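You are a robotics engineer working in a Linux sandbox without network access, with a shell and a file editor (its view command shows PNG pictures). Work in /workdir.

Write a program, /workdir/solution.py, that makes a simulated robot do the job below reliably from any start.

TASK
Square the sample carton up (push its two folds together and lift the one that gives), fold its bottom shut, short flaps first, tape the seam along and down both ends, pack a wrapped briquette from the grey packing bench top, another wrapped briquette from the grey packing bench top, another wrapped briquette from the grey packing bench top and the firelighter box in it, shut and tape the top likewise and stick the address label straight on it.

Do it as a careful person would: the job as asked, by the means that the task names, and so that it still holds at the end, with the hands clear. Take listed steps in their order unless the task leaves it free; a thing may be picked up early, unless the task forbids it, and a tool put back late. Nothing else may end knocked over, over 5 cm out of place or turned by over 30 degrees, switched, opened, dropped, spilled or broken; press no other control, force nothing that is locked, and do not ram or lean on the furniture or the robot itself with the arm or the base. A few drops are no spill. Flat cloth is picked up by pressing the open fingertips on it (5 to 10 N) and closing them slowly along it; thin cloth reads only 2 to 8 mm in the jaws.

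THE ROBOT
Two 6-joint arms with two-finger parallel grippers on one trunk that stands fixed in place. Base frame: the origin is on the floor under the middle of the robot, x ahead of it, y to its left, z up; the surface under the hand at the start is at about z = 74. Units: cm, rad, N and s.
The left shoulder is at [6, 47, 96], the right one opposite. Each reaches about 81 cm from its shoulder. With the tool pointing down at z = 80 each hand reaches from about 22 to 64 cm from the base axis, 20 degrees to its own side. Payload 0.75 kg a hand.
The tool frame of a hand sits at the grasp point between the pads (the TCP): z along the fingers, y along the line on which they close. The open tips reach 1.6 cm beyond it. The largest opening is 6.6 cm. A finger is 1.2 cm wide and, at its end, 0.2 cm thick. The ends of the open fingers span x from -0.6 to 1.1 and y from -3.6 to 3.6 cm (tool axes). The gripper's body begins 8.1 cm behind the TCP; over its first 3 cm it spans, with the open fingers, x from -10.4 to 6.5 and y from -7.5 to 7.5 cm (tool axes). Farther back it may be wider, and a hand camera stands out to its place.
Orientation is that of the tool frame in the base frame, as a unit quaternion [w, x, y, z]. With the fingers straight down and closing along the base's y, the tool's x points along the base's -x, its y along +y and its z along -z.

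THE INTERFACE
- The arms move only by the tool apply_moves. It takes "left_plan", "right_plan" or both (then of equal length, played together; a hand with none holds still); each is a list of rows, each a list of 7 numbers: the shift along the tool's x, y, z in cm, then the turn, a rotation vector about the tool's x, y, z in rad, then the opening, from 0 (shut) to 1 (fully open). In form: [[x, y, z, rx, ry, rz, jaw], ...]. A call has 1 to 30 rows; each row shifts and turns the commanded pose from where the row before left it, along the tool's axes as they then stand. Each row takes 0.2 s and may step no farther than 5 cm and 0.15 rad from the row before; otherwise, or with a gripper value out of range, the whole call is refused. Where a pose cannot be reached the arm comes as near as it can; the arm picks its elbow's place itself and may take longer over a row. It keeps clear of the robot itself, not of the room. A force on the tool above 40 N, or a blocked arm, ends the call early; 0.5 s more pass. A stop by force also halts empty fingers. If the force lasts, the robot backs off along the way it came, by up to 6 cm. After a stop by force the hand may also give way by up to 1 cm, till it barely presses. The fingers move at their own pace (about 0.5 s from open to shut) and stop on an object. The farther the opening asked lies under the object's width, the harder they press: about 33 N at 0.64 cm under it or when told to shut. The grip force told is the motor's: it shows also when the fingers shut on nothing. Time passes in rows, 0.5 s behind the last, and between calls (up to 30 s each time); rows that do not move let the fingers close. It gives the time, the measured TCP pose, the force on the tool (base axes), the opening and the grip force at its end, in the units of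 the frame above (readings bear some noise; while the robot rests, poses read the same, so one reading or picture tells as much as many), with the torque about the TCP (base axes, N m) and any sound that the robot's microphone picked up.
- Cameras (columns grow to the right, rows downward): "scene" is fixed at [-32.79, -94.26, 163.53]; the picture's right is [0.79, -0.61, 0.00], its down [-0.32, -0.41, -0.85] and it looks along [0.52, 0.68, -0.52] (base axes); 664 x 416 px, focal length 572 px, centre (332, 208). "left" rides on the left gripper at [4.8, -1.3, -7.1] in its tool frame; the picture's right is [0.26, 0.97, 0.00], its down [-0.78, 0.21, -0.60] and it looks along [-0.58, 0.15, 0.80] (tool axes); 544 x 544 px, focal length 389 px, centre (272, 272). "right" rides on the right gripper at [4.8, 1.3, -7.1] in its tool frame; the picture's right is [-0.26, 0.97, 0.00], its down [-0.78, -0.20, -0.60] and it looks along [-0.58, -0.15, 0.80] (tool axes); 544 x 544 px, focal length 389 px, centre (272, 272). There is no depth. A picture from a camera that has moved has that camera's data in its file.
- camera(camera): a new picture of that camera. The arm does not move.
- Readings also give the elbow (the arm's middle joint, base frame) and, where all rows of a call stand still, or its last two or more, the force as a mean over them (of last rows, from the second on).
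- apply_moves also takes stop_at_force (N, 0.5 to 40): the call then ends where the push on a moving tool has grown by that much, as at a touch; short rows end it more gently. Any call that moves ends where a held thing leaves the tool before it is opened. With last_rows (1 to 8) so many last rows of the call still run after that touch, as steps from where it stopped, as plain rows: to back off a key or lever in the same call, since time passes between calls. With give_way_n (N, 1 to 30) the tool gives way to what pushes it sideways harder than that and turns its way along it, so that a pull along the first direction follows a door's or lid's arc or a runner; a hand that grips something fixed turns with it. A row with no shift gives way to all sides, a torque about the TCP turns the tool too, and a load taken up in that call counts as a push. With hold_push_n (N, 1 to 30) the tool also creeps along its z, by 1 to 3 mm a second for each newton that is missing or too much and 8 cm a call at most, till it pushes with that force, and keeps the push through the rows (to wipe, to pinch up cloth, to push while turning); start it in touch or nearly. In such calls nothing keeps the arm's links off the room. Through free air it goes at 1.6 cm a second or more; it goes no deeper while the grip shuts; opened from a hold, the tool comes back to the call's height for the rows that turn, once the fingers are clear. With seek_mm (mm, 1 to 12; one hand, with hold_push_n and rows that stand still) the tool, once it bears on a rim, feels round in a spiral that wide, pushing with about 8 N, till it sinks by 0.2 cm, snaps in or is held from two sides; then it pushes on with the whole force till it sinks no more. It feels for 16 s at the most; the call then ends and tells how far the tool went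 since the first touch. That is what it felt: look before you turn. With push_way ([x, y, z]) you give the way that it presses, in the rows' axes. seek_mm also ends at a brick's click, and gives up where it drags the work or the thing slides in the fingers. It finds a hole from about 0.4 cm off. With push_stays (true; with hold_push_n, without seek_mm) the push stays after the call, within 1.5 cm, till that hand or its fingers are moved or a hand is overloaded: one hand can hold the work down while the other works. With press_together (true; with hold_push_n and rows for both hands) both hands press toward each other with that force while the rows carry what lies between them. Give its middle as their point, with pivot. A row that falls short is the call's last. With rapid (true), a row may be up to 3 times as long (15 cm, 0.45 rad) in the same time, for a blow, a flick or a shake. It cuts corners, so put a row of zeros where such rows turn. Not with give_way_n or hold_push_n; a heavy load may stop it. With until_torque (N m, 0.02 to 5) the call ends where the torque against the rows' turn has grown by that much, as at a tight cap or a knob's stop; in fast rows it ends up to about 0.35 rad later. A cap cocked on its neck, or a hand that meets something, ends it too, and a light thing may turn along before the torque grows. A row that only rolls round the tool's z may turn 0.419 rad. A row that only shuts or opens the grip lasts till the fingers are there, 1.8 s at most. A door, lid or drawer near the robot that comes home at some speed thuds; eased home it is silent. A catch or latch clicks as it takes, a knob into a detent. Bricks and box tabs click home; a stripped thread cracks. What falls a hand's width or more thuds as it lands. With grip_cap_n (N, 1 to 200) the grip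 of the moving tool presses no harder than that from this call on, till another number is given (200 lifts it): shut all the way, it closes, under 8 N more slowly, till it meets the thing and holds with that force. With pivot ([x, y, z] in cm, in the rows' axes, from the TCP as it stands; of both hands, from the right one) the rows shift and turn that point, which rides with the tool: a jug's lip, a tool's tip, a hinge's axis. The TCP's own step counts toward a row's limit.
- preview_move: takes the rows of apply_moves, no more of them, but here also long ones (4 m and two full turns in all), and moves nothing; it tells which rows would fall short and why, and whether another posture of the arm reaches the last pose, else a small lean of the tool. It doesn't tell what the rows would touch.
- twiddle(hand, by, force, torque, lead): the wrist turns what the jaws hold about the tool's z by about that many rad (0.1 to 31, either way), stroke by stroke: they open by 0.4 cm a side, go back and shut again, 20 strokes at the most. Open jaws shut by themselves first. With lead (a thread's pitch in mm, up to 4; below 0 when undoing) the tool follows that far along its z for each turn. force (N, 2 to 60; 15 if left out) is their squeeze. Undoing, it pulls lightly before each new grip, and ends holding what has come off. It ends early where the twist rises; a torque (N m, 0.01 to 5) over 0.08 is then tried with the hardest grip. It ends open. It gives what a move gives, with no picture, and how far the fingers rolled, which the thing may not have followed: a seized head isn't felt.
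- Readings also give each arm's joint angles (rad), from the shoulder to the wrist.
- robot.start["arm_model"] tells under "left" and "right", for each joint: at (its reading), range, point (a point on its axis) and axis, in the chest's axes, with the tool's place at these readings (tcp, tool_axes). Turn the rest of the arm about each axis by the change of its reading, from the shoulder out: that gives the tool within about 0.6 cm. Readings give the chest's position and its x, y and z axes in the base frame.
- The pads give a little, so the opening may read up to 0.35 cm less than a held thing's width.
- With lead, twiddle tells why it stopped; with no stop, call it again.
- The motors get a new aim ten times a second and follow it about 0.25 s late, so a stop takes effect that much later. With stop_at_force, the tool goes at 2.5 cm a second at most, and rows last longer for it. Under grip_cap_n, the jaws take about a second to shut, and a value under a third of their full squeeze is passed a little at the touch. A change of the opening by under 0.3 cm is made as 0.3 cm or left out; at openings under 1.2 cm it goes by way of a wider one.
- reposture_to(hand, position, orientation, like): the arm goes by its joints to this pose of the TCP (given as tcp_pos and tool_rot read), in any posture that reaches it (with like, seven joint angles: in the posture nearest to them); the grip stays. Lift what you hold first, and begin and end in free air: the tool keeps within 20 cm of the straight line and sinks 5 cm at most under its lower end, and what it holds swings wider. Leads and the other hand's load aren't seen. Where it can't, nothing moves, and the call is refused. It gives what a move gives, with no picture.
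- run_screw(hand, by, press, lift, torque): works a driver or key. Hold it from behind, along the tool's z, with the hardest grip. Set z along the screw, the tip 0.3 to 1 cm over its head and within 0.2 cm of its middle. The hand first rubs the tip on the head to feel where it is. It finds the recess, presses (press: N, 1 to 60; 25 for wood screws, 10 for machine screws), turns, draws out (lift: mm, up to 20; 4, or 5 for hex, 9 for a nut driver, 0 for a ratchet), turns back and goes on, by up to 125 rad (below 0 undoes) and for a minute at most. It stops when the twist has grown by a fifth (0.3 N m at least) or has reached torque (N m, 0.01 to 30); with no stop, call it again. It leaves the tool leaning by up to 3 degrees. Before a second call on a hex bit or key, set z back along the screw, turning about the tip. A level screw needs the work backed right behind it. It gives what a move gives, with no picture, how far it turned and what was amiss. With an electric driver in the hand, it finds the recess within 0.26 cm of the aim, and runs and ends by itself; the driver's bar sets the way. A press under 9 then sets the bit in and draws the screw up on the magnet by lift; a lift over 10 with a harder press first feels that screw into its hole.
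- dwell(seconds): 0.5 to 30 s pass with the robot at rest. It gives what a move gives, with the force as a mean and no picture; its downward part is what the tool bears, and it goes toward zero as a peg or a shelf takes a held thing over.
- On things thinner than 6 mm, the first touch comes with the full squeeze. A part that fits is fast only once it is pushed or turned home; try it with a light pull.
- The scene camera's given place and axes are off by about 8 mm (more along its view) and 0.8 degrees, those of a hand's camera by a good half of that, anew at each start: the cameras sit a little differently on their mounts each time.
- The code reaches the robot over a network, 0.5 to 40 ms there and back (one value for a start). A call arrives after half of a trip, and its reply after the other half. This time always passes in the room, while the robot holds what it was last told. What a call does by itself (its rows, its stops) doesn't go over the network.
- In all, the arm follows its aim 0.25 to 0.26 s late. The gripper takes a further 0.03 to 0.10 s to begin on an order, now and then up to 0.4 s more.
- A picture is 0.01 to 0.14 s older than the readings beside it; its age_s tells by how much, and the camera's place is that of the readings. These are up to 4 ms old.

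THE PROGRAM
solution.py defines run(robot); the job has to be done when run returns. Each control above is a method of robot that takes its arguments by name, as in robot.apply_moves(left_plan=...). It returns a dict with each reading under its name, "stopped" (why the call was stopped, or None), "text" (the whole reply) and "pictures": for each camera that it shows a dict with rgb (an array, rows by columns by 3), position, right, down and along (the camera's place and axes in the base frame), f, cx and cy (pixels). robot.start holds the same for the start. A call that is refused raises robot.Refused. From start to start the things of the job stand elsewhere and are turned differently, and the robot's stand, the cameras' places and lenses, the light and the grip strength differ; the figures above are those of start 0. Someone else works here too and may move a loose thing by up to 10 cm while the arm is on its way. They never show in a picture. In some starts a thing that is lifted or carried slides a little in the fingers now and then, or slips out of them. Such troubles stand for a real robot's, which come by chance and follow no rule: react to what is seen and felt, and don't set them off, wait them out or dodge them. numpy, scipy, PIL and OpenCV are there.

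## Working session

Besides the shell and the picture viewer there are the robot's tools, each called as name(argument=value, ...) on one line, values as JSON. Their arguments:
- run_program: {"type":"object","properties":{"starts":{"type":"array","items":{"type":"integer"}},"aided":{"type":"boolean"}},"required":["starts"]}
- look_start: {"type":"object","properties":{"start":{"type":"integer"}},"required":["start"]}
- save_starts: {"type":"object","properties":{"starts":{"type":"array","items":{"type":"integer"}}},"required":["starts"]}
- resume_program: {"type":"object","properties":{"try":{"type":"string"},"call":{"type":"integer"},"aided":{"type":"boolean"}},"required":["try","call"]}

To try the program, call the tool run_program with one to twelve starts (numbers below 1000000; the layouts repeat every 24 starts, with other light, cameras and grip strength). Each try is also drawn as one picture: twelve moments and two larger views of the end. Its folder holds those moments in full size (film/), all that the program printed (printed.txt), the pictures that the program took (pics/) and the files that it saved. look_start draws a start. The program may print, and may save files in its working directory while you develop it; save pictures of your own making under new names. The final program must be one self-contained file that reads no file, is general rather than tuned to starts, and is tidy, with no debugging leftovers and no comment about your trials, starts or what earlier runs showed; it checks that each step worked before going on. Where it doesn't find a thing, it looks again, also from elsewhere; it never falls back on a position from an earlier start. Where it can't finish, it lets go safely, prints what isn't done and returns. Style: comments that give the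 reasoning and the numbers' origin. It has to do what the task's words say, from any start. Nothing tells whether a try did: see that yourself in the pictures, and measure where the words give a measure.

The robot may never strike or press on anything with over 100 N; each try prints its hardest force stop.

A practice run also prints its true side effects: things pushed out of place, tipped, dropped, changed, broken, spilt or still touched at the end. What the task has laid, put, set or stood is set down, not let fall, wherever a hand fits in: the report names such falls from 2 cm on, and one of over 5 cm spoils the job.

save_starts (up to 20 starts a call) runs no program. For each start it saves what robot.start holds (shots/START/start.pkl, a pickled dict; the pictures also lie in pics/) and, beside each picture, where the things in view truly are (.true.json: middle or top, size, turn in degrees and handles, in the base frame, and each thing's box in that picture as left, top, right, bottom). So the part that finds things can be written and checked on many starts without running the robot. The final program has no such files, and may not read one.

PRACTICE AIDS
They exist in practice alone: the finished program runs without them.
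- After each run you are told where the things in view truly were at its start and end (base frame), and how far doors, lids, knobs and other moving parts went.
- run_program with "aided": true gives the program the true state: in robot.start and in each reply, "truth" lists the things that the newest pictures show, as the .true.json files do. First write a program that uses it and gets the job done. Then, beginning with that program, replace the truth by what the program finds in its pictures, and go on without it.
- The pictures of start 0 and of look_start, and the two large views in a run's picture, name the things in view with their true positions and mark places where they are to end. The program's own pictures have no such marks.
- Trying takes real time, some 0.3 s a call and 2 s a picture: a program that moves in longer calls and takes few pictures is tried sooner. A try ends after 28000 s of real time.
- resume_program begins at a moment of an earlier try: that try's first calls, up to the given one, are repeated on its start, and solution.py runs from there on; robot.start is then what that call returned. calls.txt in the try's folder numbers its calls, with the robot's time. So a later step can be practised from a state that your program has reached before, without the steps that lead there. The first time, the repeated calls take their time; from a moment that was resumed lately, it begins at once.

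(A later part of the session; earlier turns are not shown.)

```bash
        self.go(step=1, **{hand: now @ hold + 7 * Z})
        self.check_hold(hand)

    def let_go(self, hand, spare):
        """Open by just so much, lest a finger push the thing or its neighbours."""
        name = self.held.pop(hand)[0]
        self.burden(hand)
        self.grip(hand, min(KINDS[name].width + spare, OPEN))

    def put(self, hand, pose):
        name, hold, _ = self.held[hand]
        self.follow({hand: grasp_way(pose + .1 * Z, hold, 0)}, step=1.2, rest=2)
        self.check_hold(hand)
        self.let_go(hand, 2)
        self.note(name, pose)
        self.go(**{hand: self.aim(hand) + 7 * Z})

    def places(self, name, near, keep_out):
        """Free places for a thing, the nearest first, well inside the bench since it may roll."""
        free = self.usable & (MAP[..., 0] > self.front + 2.5) & away_from(self.boxes(name) + keep_out, 4.6)
        cells = MAP[::3, ::3][(free & (MAP[..., 0] > self.front + 6))[::3, ::3]]
        for p in cells[np.argsort(norm(cells - near * vec(1, 1, 0)))]:
            for degrees in (-30, 0, -60, 30):
                ends = np.int32((p + np.outer((-1, 1), 4 * heading(degrees)) - MAP[0, 0]) / CELL + .5)
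                if (ends[:, :2] < free.shape).all() and free[ends[:, 0], ends[:, 1]].all():
                    yield flat(p, degrees, KINDS[name].z)

    def shift(self, name, hands, places):
        """Move a thing to the first of the places at which one of the hands can set it down."""
        grasps = [(hand, hold) for hand in hands for hold in PLAIN_HOLDS
                  if self.fits(hand, name, self.things[name], hold)]
        for place in places if grasps else ():
            for (hand, hold), pose in itertools.product(grasps, (place, place @ Pose(R=about(Z, 180)))):
                if norm((pose.p - self.arms[hand].shoulder)[:2]) < 58 and self.fits(hand, name, pose, hold):
                    self.pick(hand, name, hold)
                    return self.put(hand, pose)
        raise Trouble(f"there is no room to move the {name}")

    def nearer_hand(self, name):
        return "left" if name in self.things and self.things[name].p[1] > 0 else "right"

    def recover(self):
        """After trouble: stop pressing, put back what is held, and get the hands clear."""
        for hand in HANDS:
            self.settle(hand)
        for hand, (name, hold, origin) in list(self.held.items()):
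            try:
                self.check_hold(hand)
            except Trouble:  # it will be looked for under the hand
                self.let_go(hand, OPEN)
                self.note(name, flat((self.where(hand) @ hold.inv()).p, bearing(origin.x), origin.p[2]))
            else:
                self.put(hand, origin)
        for hand in HANDS:
            self.retreat(hand)
E
cat > src2/j_job.py <<'E'


# ----------------------------------------------------------------------------------------------
# The job, step by step. Each step begins from what is seen, so that it can be tried again.
# ----------------------------------------------------------------------------------------------

def apart(a, b):
    """How far two poses of the carton are apart: the shift plus the swing of its ends."""
    return norm((a.p - b.p)[:2]) + 15 * norm(a.x - b.x)


def sliding(carton, goal, count=9):
    """The flat carton on its straight way to a goal."""
    turn = bearing(goal.pose.x) - bearing(carton.pose.x)
    return [carton.moved((goal.pose.p - carton.pose.p) * vec(t, t, 0), turn * t)
            for t in np.linspace(0, 1, count)]


class Job(Handler):
    def __init__(self, robot):
        super().__init__(robot)
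        self.spot = None  # where the carton stands to be folded, taped and packed
        self.gun_home = None
        self.packed = []

    # -- making room

    def standing(self, up, spot=None):
        """The carton's pose at the work spot. Bottom up, it stands on its open top flaps."""
        spot = spot or self.spot
        return Pose(spot.p + (LID if up == TOP else LONG_HINGE + FLAP) * Z, axes(up * Z, x=spot.x))

    def choose_spot(self):
        """The work spot. At its best the seam points at the right shoulder, since that arm is stiff
        only lengthwise, and the gun's roll just clears the robot's plate at the near end."""
        best, fixed = flat((38.5, 19), 63), self.boxes("carton", "robot", *GOODS)
        swing = vec(*itertools.product(range(-12, 13, 4), range(-16, 17, 4), (3, 8)))

        def worth(spot):
            way = gun_way(spot + 2 * LID * Z, GUN_HOLD.inv(), STRIP + AWAY)
            room = self.rate({"left": way}, ignore=("carton", "bench", "tape gun", *GOODS))[0]
            return (min(room, 2) + min(box_distance(spot @ swing, fixed).min(), 2.5)
                    - .1 * apart(spot, best))

        self.burden("left", "tape gun", GUN_HOLD)
        self.spot = max((flat((x, y), degrees) for x in (37, 38.5, 40) for y in range(13, 28, 2)
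                         for degrees in (57, 63, 69)), key=worth)
        self.burden("left")

    def squaring_lean(self, carton, need, ignore=()):
        return self.choose("square the carton", [(12,), (20,), (28,)],
                           lambda first: squaring_ways(carton, first), need, need,
                           touch=("bench",), ignore=("carton", *ignore))[0]

    def squaring_place(self):
        """The carton as it lies if it can be squared there, else at the nearest good place."""
        fixed, now = self.boxes("carton", *GOODS), self.carton
        places = sorted((flat_carton(x, y, degrees) for x in range(32, 41, 2) for y in range(12, 29, 2)
                         for degrees in (66, 74, 82, 90) if x > self.front + 9),
                        key=lambda place: apart(place.pose, now.pose))
        tight = min(box_distance(now.points(), fixed).min() - .3, 1.5)
        for place, need in [(now, .5)] * int(58 < bearing(now.pose.x) < 98) + [(p, 1.5) for p in places]:
            squared = Carton(Pose((*place.pose.p[:2], BENCH + BOARD + WIDTH / 2), place.pose.R), 90)
            swept = np.vstack([carton.points() for carton in sliding(now, place)])
            if box_distance(swept, fixed).min() > tight and box_distance(squared.points(), fixed).min() > need:
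                with contextlib.suppress(Trouble):
                    self.squaring_lean(place, need, GOODS)
                    self.turning_ways(squared, BOTTOM, need - .5, GOODS)
                    return place
        raise Trouble("there is no place to square the carton")

    def clear(self, keep_out):
        """Move the goods out of the given boxes."""
        for name in sorted(GOODS, key=lambda name: self.things[name].p[1]):
            spheres = KINDS[name].spheres
            if (box_distance(self.things[name] @ spheres[:, :3], keep_out) < spheres[:, 3]).any():
                self.see(name, self.nearer_hand(name))
                self.shift(name, HANDS, self.places(name, self.things[name].p, keep_out))

    def drag(self, goal):
        """Slide the flat carton under the fingertips. Turning it takes both hands, far apart."""
        def way(hand, along, across, degrees, roll):
            points = [carton.pose @ (along, .9, across) for carton in sliding(self.carton, goal, 5)]
            how = bearing(points[2] - self.arms[hand].shoulder), degrees, roll
            pull = 3 * unit(points[-1] - points[0] + 1e-6)  # against the bench's friction
            return [poke(points[0] + 4 * Z, *how), poke(points[0], *how), poke(points[0], *how, -8 * Z),
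                    *[poke(p, *how, pull - 8 * Z) for p in points], poke(points[-1], *how, -8 * Z),
                    poke(points[-1], *how), poke(points[-1] + 4 * Z, *how)]

        def at_end(hand, *rest):
            return way(hand, 15 * self.arms[hand].side, *rest)

        hows = list(itertools.product((0, -5, 5, -10), (10, 25, 40), (0, 90, -90)))
        ways = None
        if norm(goal.pose.x - self.carton.pose.x) > .07:
            with contextlib.suppress(Trouble):
                both = self.choose_pair("turn the carton", hows, at_end, poke=("carton", "bench"))
                ways = {hand: at_end(hand, *both[hand]) for hand in HANDS}
        if ways is None:
            fixed = self.boxes("carton")
            steps = sliding(self.carton, self.carton.moved(goal.pose.p - self.carton.pose.p, 0))
            room = np.array([box_distance(carton.points(), fixed).min() for carton in steps])
            goal = steps[np.argmax(np.r_[room < min(room[0] - .3, 1), True]) - 1]
            ways = self.plan("slide the carton", hows, lambda *how: {"left": way("left", 5, *how)},
                             poke=("carton", "bench"))
        self.begin(ways)
        self.note_carton(goal, *sliding(self.carton, goal, 4)[:3])
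        self.go(step=.7, **{hand: way[1:] for hand, way in ways.items()})

    def make_room(self):
        self.gun_home = self.gun_home or self.things["tape gun"]
        self.choose_spot()
        for _ in range(6):
            self.see_carton()
            goal = self.squaring_place()
            self.clear([block(carton.pose, (-20, -1, -14), (20, 9, 14)) for carton in sliding(self.carton, goal)]
                       + [block(goal.pose, (-23, -1, -6), (0, 9, 6)),  # the right fingers' place
                          block(self.spot, (-14, -15, 0), (14, 15, 9))])
            if goal is self.carton:
                return
            self.drag(goal)
        raise Trouble("the flat carton does not slide to its place")

    # -- the carton

    def square(self):
        self.see_carton()
        if self.carton.skew < 80:
            before = self.carton
            ways = squaring_ways(before, self.squaring_lean(before, 0))
            self.begin(ways)
            self.note_carton(*[Carton(before.pose, skew) for skew in (88, 60, 30, 2)])
            self.go(step=.8, rest=5, **{hand: way[1:-6] for hand, way in ways.items()})
            self.go(step=.8, **{hand: way[-6:] for hand, way in ways.items()})
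            self.see_carton()
        if self.carton.skew < 80:
            raise Trouble("the carton does not stay square")

    def turning_ways(self, carton, up, need=-.5, ignore=()):
        if carton.up == up:
            degrees, options = 0, [(0, slope, slope) for slope in (30, 20, 45, 55)]
        elif carton.up:
            degrees, options = -180, itertools.product((20, 0, 45, -20), (-40, -25), (40, 28, 50))
        else:
            degrees, options = 90, itertools.product((-90,), (35, 20, 50), (20, 5, -20))
        way = functools.partial(turning_way, carton, self.standing(up), degrees)
        both = self.choose_pair("turn the carton over", options, way, max(need, 1.5), need,
                                ignore=("carton", *ignore))
        return {hand: way(hand, *both[hand]) for hand in HANDS}

    def stand(self, up):
        """See that the carton stands at the work spot with this end up."""
        self.see_carton()
        if self.carton.up != up or apart(self.carton.pose, self.spot) > 3:
            ways = self.turning_ways(self.carton, up)
            self.begin(ways)
            self.note_carton(self.carton.at(self.standing(up)), self.carton)
            self.go(step=1, **{hand: way[1:] for hand, way in ways.items()})
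            self.see_carton()
        if self.carton.up != up or apart(self.carton.pose, self.spot) > 5:
            raise Trouble("the carton does not stand where it was set")

    def bend(self, flaps, *degrees):
        """Note the angles that some upper flaps may now have, the likeliest first."""
        guesses = [copy.deepcopy(self.carton) for _ in degrees]
        for guess, angle in zip(guesses, degrees):
            guess.flaps[guess.up][list(flaps)] = angle
        self.note_carton(*guesses)

    def fold_short(self, end):
        """Fold the short flaps in and crease them: if they spring back to under 79 degrees, their
        sides bar the long flaps. Only a bend to 135 degrees, held for a while, or more does that."""
        def way(hand, roll):
            return short_flap_way(self.carton, 1 if hand == "left" else 3, roll)

        self.stand(end)
        rolls = self.choose_pair("fold the short flaps", [(135,), (-135,), (110,), (-110,)], way,
                                 need=-1, ignore=("carton",))
        self.follow({hand: way(hand, *rolls[hand]) for hand in HANDS}, step=.7)
        self.bend((1, 3), 62, 0)
        self.see_carton()
        if min(self.carton.flaps[end][1::2]) < 40:
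            raise Trouble("a short flap has stayed up")
        for i in (1, 3):
            self.crease(i)

    def crease(self, i):
        # The empty carton's flaps are pinched right against their walls. Over the goods they dip
        # only so far, and are held there instead.
        empty = self.carton.up == BOTTOM
        stages = [(1.5, 6, OPEN)] + ([(1.5, -3.8, OPEN), (.8, -3.8, 3), (.15, -3.8, 0)] if empty else
                                     [(1.5, -2, OPEN), (-.2, -3.7, OPEN)])
        ways = self.plan("crease a flap", [(1,), (-1,)],
                         lambda way_round: {"left": crease_way(self.carton, i, way_round, stages)},
                         need=-1.5, touch=("carton",))
        self.follow(ways, step=.7, rest=4)
        for seconds in (1,) if empty else (20, 20):
            self.wait(seconds)
        self.go(step=.7, left=ways["left"][-2:0:-1] + ways["left"][1::-1])
        self.bend([i], 84)

    def long_flap(self, hand):
        """The number of the long flap on this hand's side."""
        return 2 * int((self.carton.pose.y @ self.carton.lid.y > 0) == (hand == "left"))

    def swing_long(self, hands, goal, seconds):
        """Swing the hands' long flaps to `goal` degrees. A hand that is left over backs the far wall.

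        The creases take 6 to 9 N, under which the arms give way by centimetres. So the force is
        sent along with each aim, and corrected by how far the hand lags.
        """
        carton, way = self.carton, np.sign(goal)
        flaps = {hand: self.long_flap(hand) for hand in hands}
        options = list(itertools.product((0, 20, -20, 35, -35, 50, -50), (0, 180, 90, -90)))
        ways, hows, forces = {}, {}, dict.fromkeys(hands, 7.5)
        for hand, i in flaps.items():
            hows[hand] = self.choose("fold a long flap", options,
                                     lambda *how: {hand: hook_way(carton, i, goal, *how)},
                                     .7, -1.5, touch=("carton",))
            ways[hand] = hook_way(carton, i, goal, *hows[hand])
        idle = OTHER[hands[0]]
        wall = carton.flap(carton.up, self.long_flap(idle), 0) - 5.5 * carton.pose.x

        def backing(turn, degrees, roll, out=0.0, force=0.0):
            toward = bearing(carton.pose.p - self.arms[idle].shoulder) + turn
            return poke(wall @ (0, -.8 - out, -2), toward, degrees, roll, force * wall.y)

        if idle not in hands:
            options = itertools.product((0, 25, -25, 40, -40, 55, -55, 80, -80), (55, 35, 70), (0, 90, -90))
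            hows[idle] = self.choose("back the carton", options,
                                     lambda *how: {idle: [backing(*how, 2.5), backing(*how)]},
                                     .1, -1, poke=("carton",))
            ways[idle] = [backing(*hows[idle], out) for out in (2.5, 2.5, 0, 2.5)]
        self.begin(ways)
        self.go(**{hand: ways[hand][1:3] for hand in HANDS})
        self.bend(flaps.values(), .55 * goal, .3 * goal, 0, -42)
        for t in np.linspace(0, 1, 10)[1:]:
            aims = {hand: hook(carton, i, way, goal * t + carton.flaps[carton.up][i] * (1 - t),
                               *hows[hand], forces[hand]) for hand, i in flaps.items()}
            if idle not in hands:
                aims[idle] = backing(*hows[idle], 0, min(-aims[hands[0]].push[:3] @ wall.y, 6))
            self.go(step=.7, **aims)
            for hand in hands:
                lag = (self.aim(hand).p - self.where(hand).p) @ unit(aims[hand].push[:3])
                forces[hand] = np.clip(forces[hand] + 1.5 * lag, 3, 14)
        self.wait(seconds)
        self.go(step=.7, **{hand: ways[hand][-1] for hand in HANDS})

    def fold_long(self, end):
        """Held flat for 25 s, a long flap springs back only to 52 degrees. From 45 degrees on, one
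        open hand can press both down."""
        for hand in HANDS:
            self.see_carton()
            if self.carton.flaps[end][self.long_flap(hand)] < 44:
                self.swing_long([hand], 92, 25)
                self.see_carton()
            if self.carton.flaps[end][self.long_flap(hand)] < 44:
                raise Trouble("a long flap has not folded")

    def open_top(self):
        self.stand(TOP)
        self.swing_long(HANDS, -85, .5)
        self.see_carton()
        if max(self.carton.flaps[TOP][::2]) > -25:
            raise Trouble("a long flap has not opened out")

    # -- taping

    def hold_seam(self):
        """Press both long flaps down with the right hand's open fingers, near its end of the seam."""
        lid = self.carton.lid

        def ways(degrees):
            return {"right": [Aim(placed(lean(lid.x, degrees), HEEL, lid @ (-8, 0, up)), gap, -force * Z)
                              for up, gap, force in ((9, OPEN, 0), (3, OPEN, 5), (0, 4.6, 10), (0, 4.6, 17))]}

        self.follow(self.plan("hold the flaps", [(48,), (52,)], ways, ignore=("carton",)), step=.7)
        self.bend(range(4), 90)

    def hold_side(self):
        """Press the carton on the bench beside the gun's lane, so that the roller cannot push it."""
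        lid = self.carton.lid

        def ways(along, turn, degrees, roll):
            return {"right": [poke(lid @ (along, -6.2, up), bearing(lid.x) + turn, degrees, roll, -force * Z)
                              for up, force in ((3.5, 0), (.5, 0), (.5, 15))]}

        options = itertools.product((-4, -7), (60, 45, 30), (40, 50), (0, 45, -45, 90, -90))
        with self.keeping_out(block(lid, (-24, -3.5, -6), (20, 3.5, 32))):
            chosen = self.plan("hold the carton", options, ways, .6, -1, touch=("carton",))
        self.follow(chosen, step=.7)

    def release_carton(self):
        self.go(step=1, right=[self.aim("right"), self.aim("right") + 6 * Z])

    def take_gun(self):
        if "left" not in self.held:
            self.see("tape gun", "left")
            self.pick("left", "tape gun", GUN_HOLD)

    def roll_tape(self, track):
        lid, in_hand = self.carton.lid, self.held["left"][1].inv()
        self.begin({"left": gun_way(lid, in_hand, track + AWAY)})
        self.check_hold("left")
        self.wait(.5)
        in_hand = fit_held_gun(self.shoot("left"), in_hand)
        self.held["left"] = "tape gun", in_hand.inv(), self.gun_home
        self.go(step=.7, left=gun_way(lid, in_hand, track))
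        # Tilting the gun back brings its blade onto the tape, at about 42 degrees.
        for tilt in range(50, 26, -3):
            self.go(step=.7, left=gun_way(lid, in_hand, [(END, track[-1][1], tilt, -3, 0)]))
            if "snap" in self.heard:
                break
        self.go(step=.7, left=gun_way(lid, in_hand, AWAY))

    def tack(self, end):
        """One hand cannot hold the flaps shut and keep out of the gun's lane as well. So a first
        piece of tape, over the seam's far half, holds them for the long one."""
        self.stand(end)
        self.hold_seam()
        self.see_carton()
        self.take_gun()
        self.roll_tape(TACK)
        self.release_carton()
        self.bend((0, 2), 90, 55)
        self.see_carton()
        if min(self.carton.flaps[end]) < 80:
            raise Trouble("the tape does not hold the flaps")

    def tape(self, end):
        self.see_carton()
        self.take_gun()
        self.hold_side()
        self.roll_tape(STRIP)
        self.release_carton()
        self.put("left", self.gun_home)
        self.note_carton(self.carton)
        if not taped(self.see_carton(), self.carton.lid):
            raise Trouble("the tape is not all along the seam and down both ends")

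    # -- packing

    def packing_holds(self, name, pose):
        return [hold for hold in PACKING_HOLDS if self.fits("left", name, pose, hold)]

    def pack(self, n):
        """Lay the next thing across the carton's floor. All lie side by side, which leaves the
        short flaps room to dip.

        Upright, the gripper's rail fits only over the middle 6 cm. So each thing goes down there
        and is then swung along the floor to its place. Only the left hand reaches in.
        """
        waiting = [name for name in (GOODS[:3] if n < 3 else GOODS) if name not in self.packed]
        name = max(waiting, key=lambda name: self.things[name].p[1] if name in self.things else -99)
        self.stand(TOP)
        self.see(name, self.nearer_hand(name))
        if not self.packing_holds(name, self.things[name]):
            self.shift(name, ["right"], (place for place in self.places(name, vec(29, -1.5, 0), [])
                                         if self.packing_holds(name, place - .7 * Y)))
            self.see(name, "left")
        down, place, roll = ((2, 5.5, 20), (-1.5, 3.8, 10), (-3.5, -.3, 0), (-5.8, -5.8, -20))[n]
        lid = self.carton.lid

        def ways(hold, way_round):
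            def at(along, roll, up, gap=0):
                lying = Pose((along, 0, KINDS[name].z + 2 * BOARD + up - lid.p[2]),
                             about(Y, -roll) @ about(Z, way_round))
                return Aim(lid @ lying @ hold, gap)

            first = 0 if n < 2 else -8 if n == 2 else roll
            rest = .1 if n < 3 else .9
            return {"left": [at(down, first, 17), at(down, first, 1), at(place, roll, rest)]}

        options = itertools.product(self.packing_holds(name, self.things[name]), (90, -90))
        hold, way_round = self.choose(f"pack the {name}", options, ways, 1.2, -.5, poke=("bench", "carton"))
        way = ways(hold, way_round)["left"]
        self.pick("left", name, hold)
        self.follow({"left": way}, step=1, turn=.05, rest=3)
        self.check_hold("left")
        self.let_go("left", .8)
        self.packed.append(name)
        self.go(step=1, left=[way[-1].pose.back(4), way[0].pose])
        self.note_carton(self.carton)

    # -- the label

    def label(self):
        self.see_carton()
        self.see("label", self.nearer_hand("label"))
        label, lid = self.things["label"], self.carton.lid

        def laying(hand, way_round, turn, across):
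            # The leaflet shows it lengthwise on one long flap; this keeps 1 cm to the edge.
            return {hand: laying_way(lid @ flat((0, across), turn, 0), way_round)}

        options = [(hand, way_round, turn, across) for hand in HANDS[::-1] for way_round in (-1, 1)
                   if self.rate({hand: peeling_way(label, way_round)}, touch=("label",))[0] > 0
                   for turn in (0, 180) for across in (3, -3)]
        hand, way_round, turn, across = option = self.choose("take the label", options, laying, .5, -.5,
                                                             touch=("carton",))
        way = peeling_way(label, way_round)
        self.begin({hand: way})
        self.go(step=.7, rest=2, **{hand: way[1]})
        self.grip(hand, 0)
        self.go(step=.5, **{hand: way[2:]})
        self.burden(hand, "label", nip(Pose(), way_round).pose)
        way = laying(*option)[hand]
        self.begin({hand: way})
        self.go(step=.5, rest=2, **{hand: way[1:-3]})
        self.burden(hand)
        self.go(rest=3, **{hand: way[-3]})
        self.go(step=.5, **{hand: way[-2:]})

    def press_label(self):
        lid = self.carton.lid
        view = self.look("left", lid.p, lid @ (0, 8, 25))
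        label = find_label(view, lid)

        def ways(turn):
            return {"left": [Aim(placed(lean(turn * label.x, 0), BALL, label @ (along, 0, up)), gap, -force * Z)
                             for along, gap in ((0, 0), (0, 5.4), (2.3, 2), (4.6, 5.4), (-2.3, 2), (-4.6, 5.4))
                             for up, force in ((2.5, 0), (.5, 0), (.5, 12), (.5, 12), (.5, 12), (.5, 0), (2.5, 0))]}

        self.follow(self.plan("press the label on", [(1,), (-1,)], ways, touch=("carton",)), step=.7)

    # -- the whole

    def steps(self):
        def shut(end, name):
            return [(f"fold the {name}'s short flaps", self.fold_short, end),
                    (f"fold the {name}'s long flaps", self.fold_long, end),
                    (f"tack the {name} shut", self.tack, end), (f"tape the {name}", self.tape, end)]

        return [("find the things", self.survey), ("make room", self.make_room),
                ("square the carton", self.square), *shut(BOTTOM, "bottom"),
                ("turn the carton over and open its top", self.open_top),
                *[(f"pack the {name}", self.pack, n) for n, name in enumerate(GOODS)],
                *shut(TOP, "top"), ("lay the label on", self.label), ("press it on", self.press_label)]

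    def attempt(self, what, step, *args):
        for _ in range(5):
            try:
                step(*args)
                return True
            except (Trouble, self.robot.Refused) as trouble:
                print(f"Trying to {what}: {trouble}.")
                with contextlib.suppress(Trouble, self.robot.Refused):
                    self.recover()
        return False
E
python3 - <<'E'
import re
def sub(f,a,b,n=1):
    t=open(f).read();assert a in t,(f,a);open(f,'w').write(t.replace(a,b,n))
sub('src2/a_geom.py','import itertools','import functools\nimport itertools')
sub('src2/c_bot.py','''    def choose_pair(''','''    def plan(self, what, options, make, *limits, **kinds):
        return make(*self.choose(what, options, make, *limits, **kinds))

    @contextlib.contextmanager
    def keeping_out(self, *boxes):
        self.world["kept free"] = list(boxes)
        try:
            yield
        finally:
            del self.world["kept free"]

    def choose_pair(''')
E
grep -n "heard" -r runs/05[0-9]_start18/printed.txt | head -5; cat exp/v3.py exp/v4.py exp/v5.py exp/v8.py | cut -c1-260
```

```text
runs/059_start18/printed.txt:37:#570 l [ 47.2  34.9 101.4] d [-0.2  0.1 -0.1] r2.0 F [-4. -1.  4.] g 2.16  {'heard': 'rip, rip, rip, rip'}
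runs/059_start18/printed.txt:38:#571 l [48.7 36.8 94.3] d [-0.2  0.3 -0.4] r0.8 F [ 5.  2. -9.] g 2.28  {'heard': 'rip, snap, rip, snap'}
def main(j):
    j.robot.verbose=False
    C=see(j);end=1;angs=[-25,0,20,45,70,90,112,125,112,90,70,50]
    def mk(t1,rl,rr):
        W={'left':foldway(C,end,1,angs,4,50,t1,rl),'right':foldway(C,end,3,angs,4,50,t1,rr)}
        return {h:w+[w[-1].pose.back(4)+Z*3] for h,w in W.items()}
    P=C.panels();j.world['long']=P[0:3]+P[6:9]+[P[3],P[9]]
    o,W,st=j.choose('fold',[(t1,rl,rr) for t1 in(24,) for rl in(135,-135,110,-110,90,-90) for rr in(135,-135,110,-110,90,-90)],mk,ignore=('carton',),touch=('long',),need=-1);print(o);why(j,W,ignore=('carton',))
    del j.world['long'];j.begin(W,st)
    part=lambda a,b:j.go(step=.7,**{h:W[h][a:b] for h in HANDS})
    part(1,4)
    for n in(0,0,0,1,1,2,4):
        part(4,8)
        for _ in range(n): dwell(j,30)
        angles(j,'scene');part(8,12);dwell(j,2);angles(j,'scene')
    dwell(j,30);angles(j,'scene');part(12,13);see(j)
def main(j):
    j.robot.verbose=False
    C=see(j);things(j,'left');goto(j,'right',Pose((32,-28,95),lean(heading(40),0)))
    for i in(1,3):
        seq=[(1.5,6,6.6),(1.5,-2,6.6),(1.,-3.7,6.6),(1.5,6,6.6)]
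        o,W,st=j.choose('crease',[(1,),(-1,)],lambda sg:{'left':[Aim(pinchpose(C,i,sg,a,b),g) for a,b,g in seq]},touch=('carton',),need=-9);why(j,W,touch=('carton',))
        j.begin(W,st);j.go(left=W['left'][1:3],step=.7);dwell(j,30);angles(j,'left');j.go(left=W['left'][3]);C=see(j)
    j.robot.verbose=True
    symfold(j,1,1,-42,90,s=-4,F0=6);see(j)
def main(j):
    world18(j);j.robot.verbose=False;B=flat((27,-11.5),0,75.9)
    goto(j,'right',viewpose('right',vec(27,-22,90),B.p,Y));j.robot.camera(camera='right')
    for u in(6.4,6.0,5.7,5.4,5.0):
        P=Pose(B@vec(u+.4,0,1.4),lean(-X,0)) if 0 else Pose(B@vec(u+.9,0,1.4),lean(X,0))
        if u>6.3: goto(j,'right',P+Z*6,5)
        j.go(right=P,rest=2);g=j.grip('right',0);T=j.robot.camera(camera='right')['truth'];print(u,j.where('right').p,g,[t['centre'] for t in T if 'briq' in t['name']]);j.grip('right',5)
    j.go(right=P+Z*8)
    for e in((30,-14.5,92),(36,-28,86),(42,-16,100)):
        goto(j,'right',viewpose('right',vec(*e),(43,-14.5,81.5),Z if e[2]<99 else X));j.robot.camera(camera='right')
def main(j):
    world18(j);j.world.pop('gun');goto(j,'left',GUN@HOLD+Z*8,5.5);j.robot.verbose=False
    def gun():
        j.robot.camera(camera='left');return j.robot.truth['red tape gun']
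    for du,dz in((-.4,0),(-1,0),(-1.6,0),(-1.6,-1),(-2.5,-1),(-1,-1)):
        t=gun();g1=flat(t['handles'][0],t['yaw'],76.9)@(HOLD+vec(du+.3,0,dz));o=[]
        try:
            j.go(left=[Aim(g1+Z*6,5.5),g1],step=1.5,rest=2);j.grip('left',0)
            for P in(g1+Z*8,g1+Z*14,g1+Z*8,g1+Z*3):
                j.go(left=P,step=3);t=gun();o.append((round(np.degrees(np.arcsin((t['handles'][0][2]-t['centre'][2])/9.34))),j.opening('left')))
                if o[-1][0]>12: break
            j.go(left=g1+Z*.2,step=1);j.grip('left',5.5);j.go(left=g1+Z*7)
        except Trouble as e: print(e);j.grip('left',5.5)
        print(du,dz,o,j.reply['left_gripper_force'])
```

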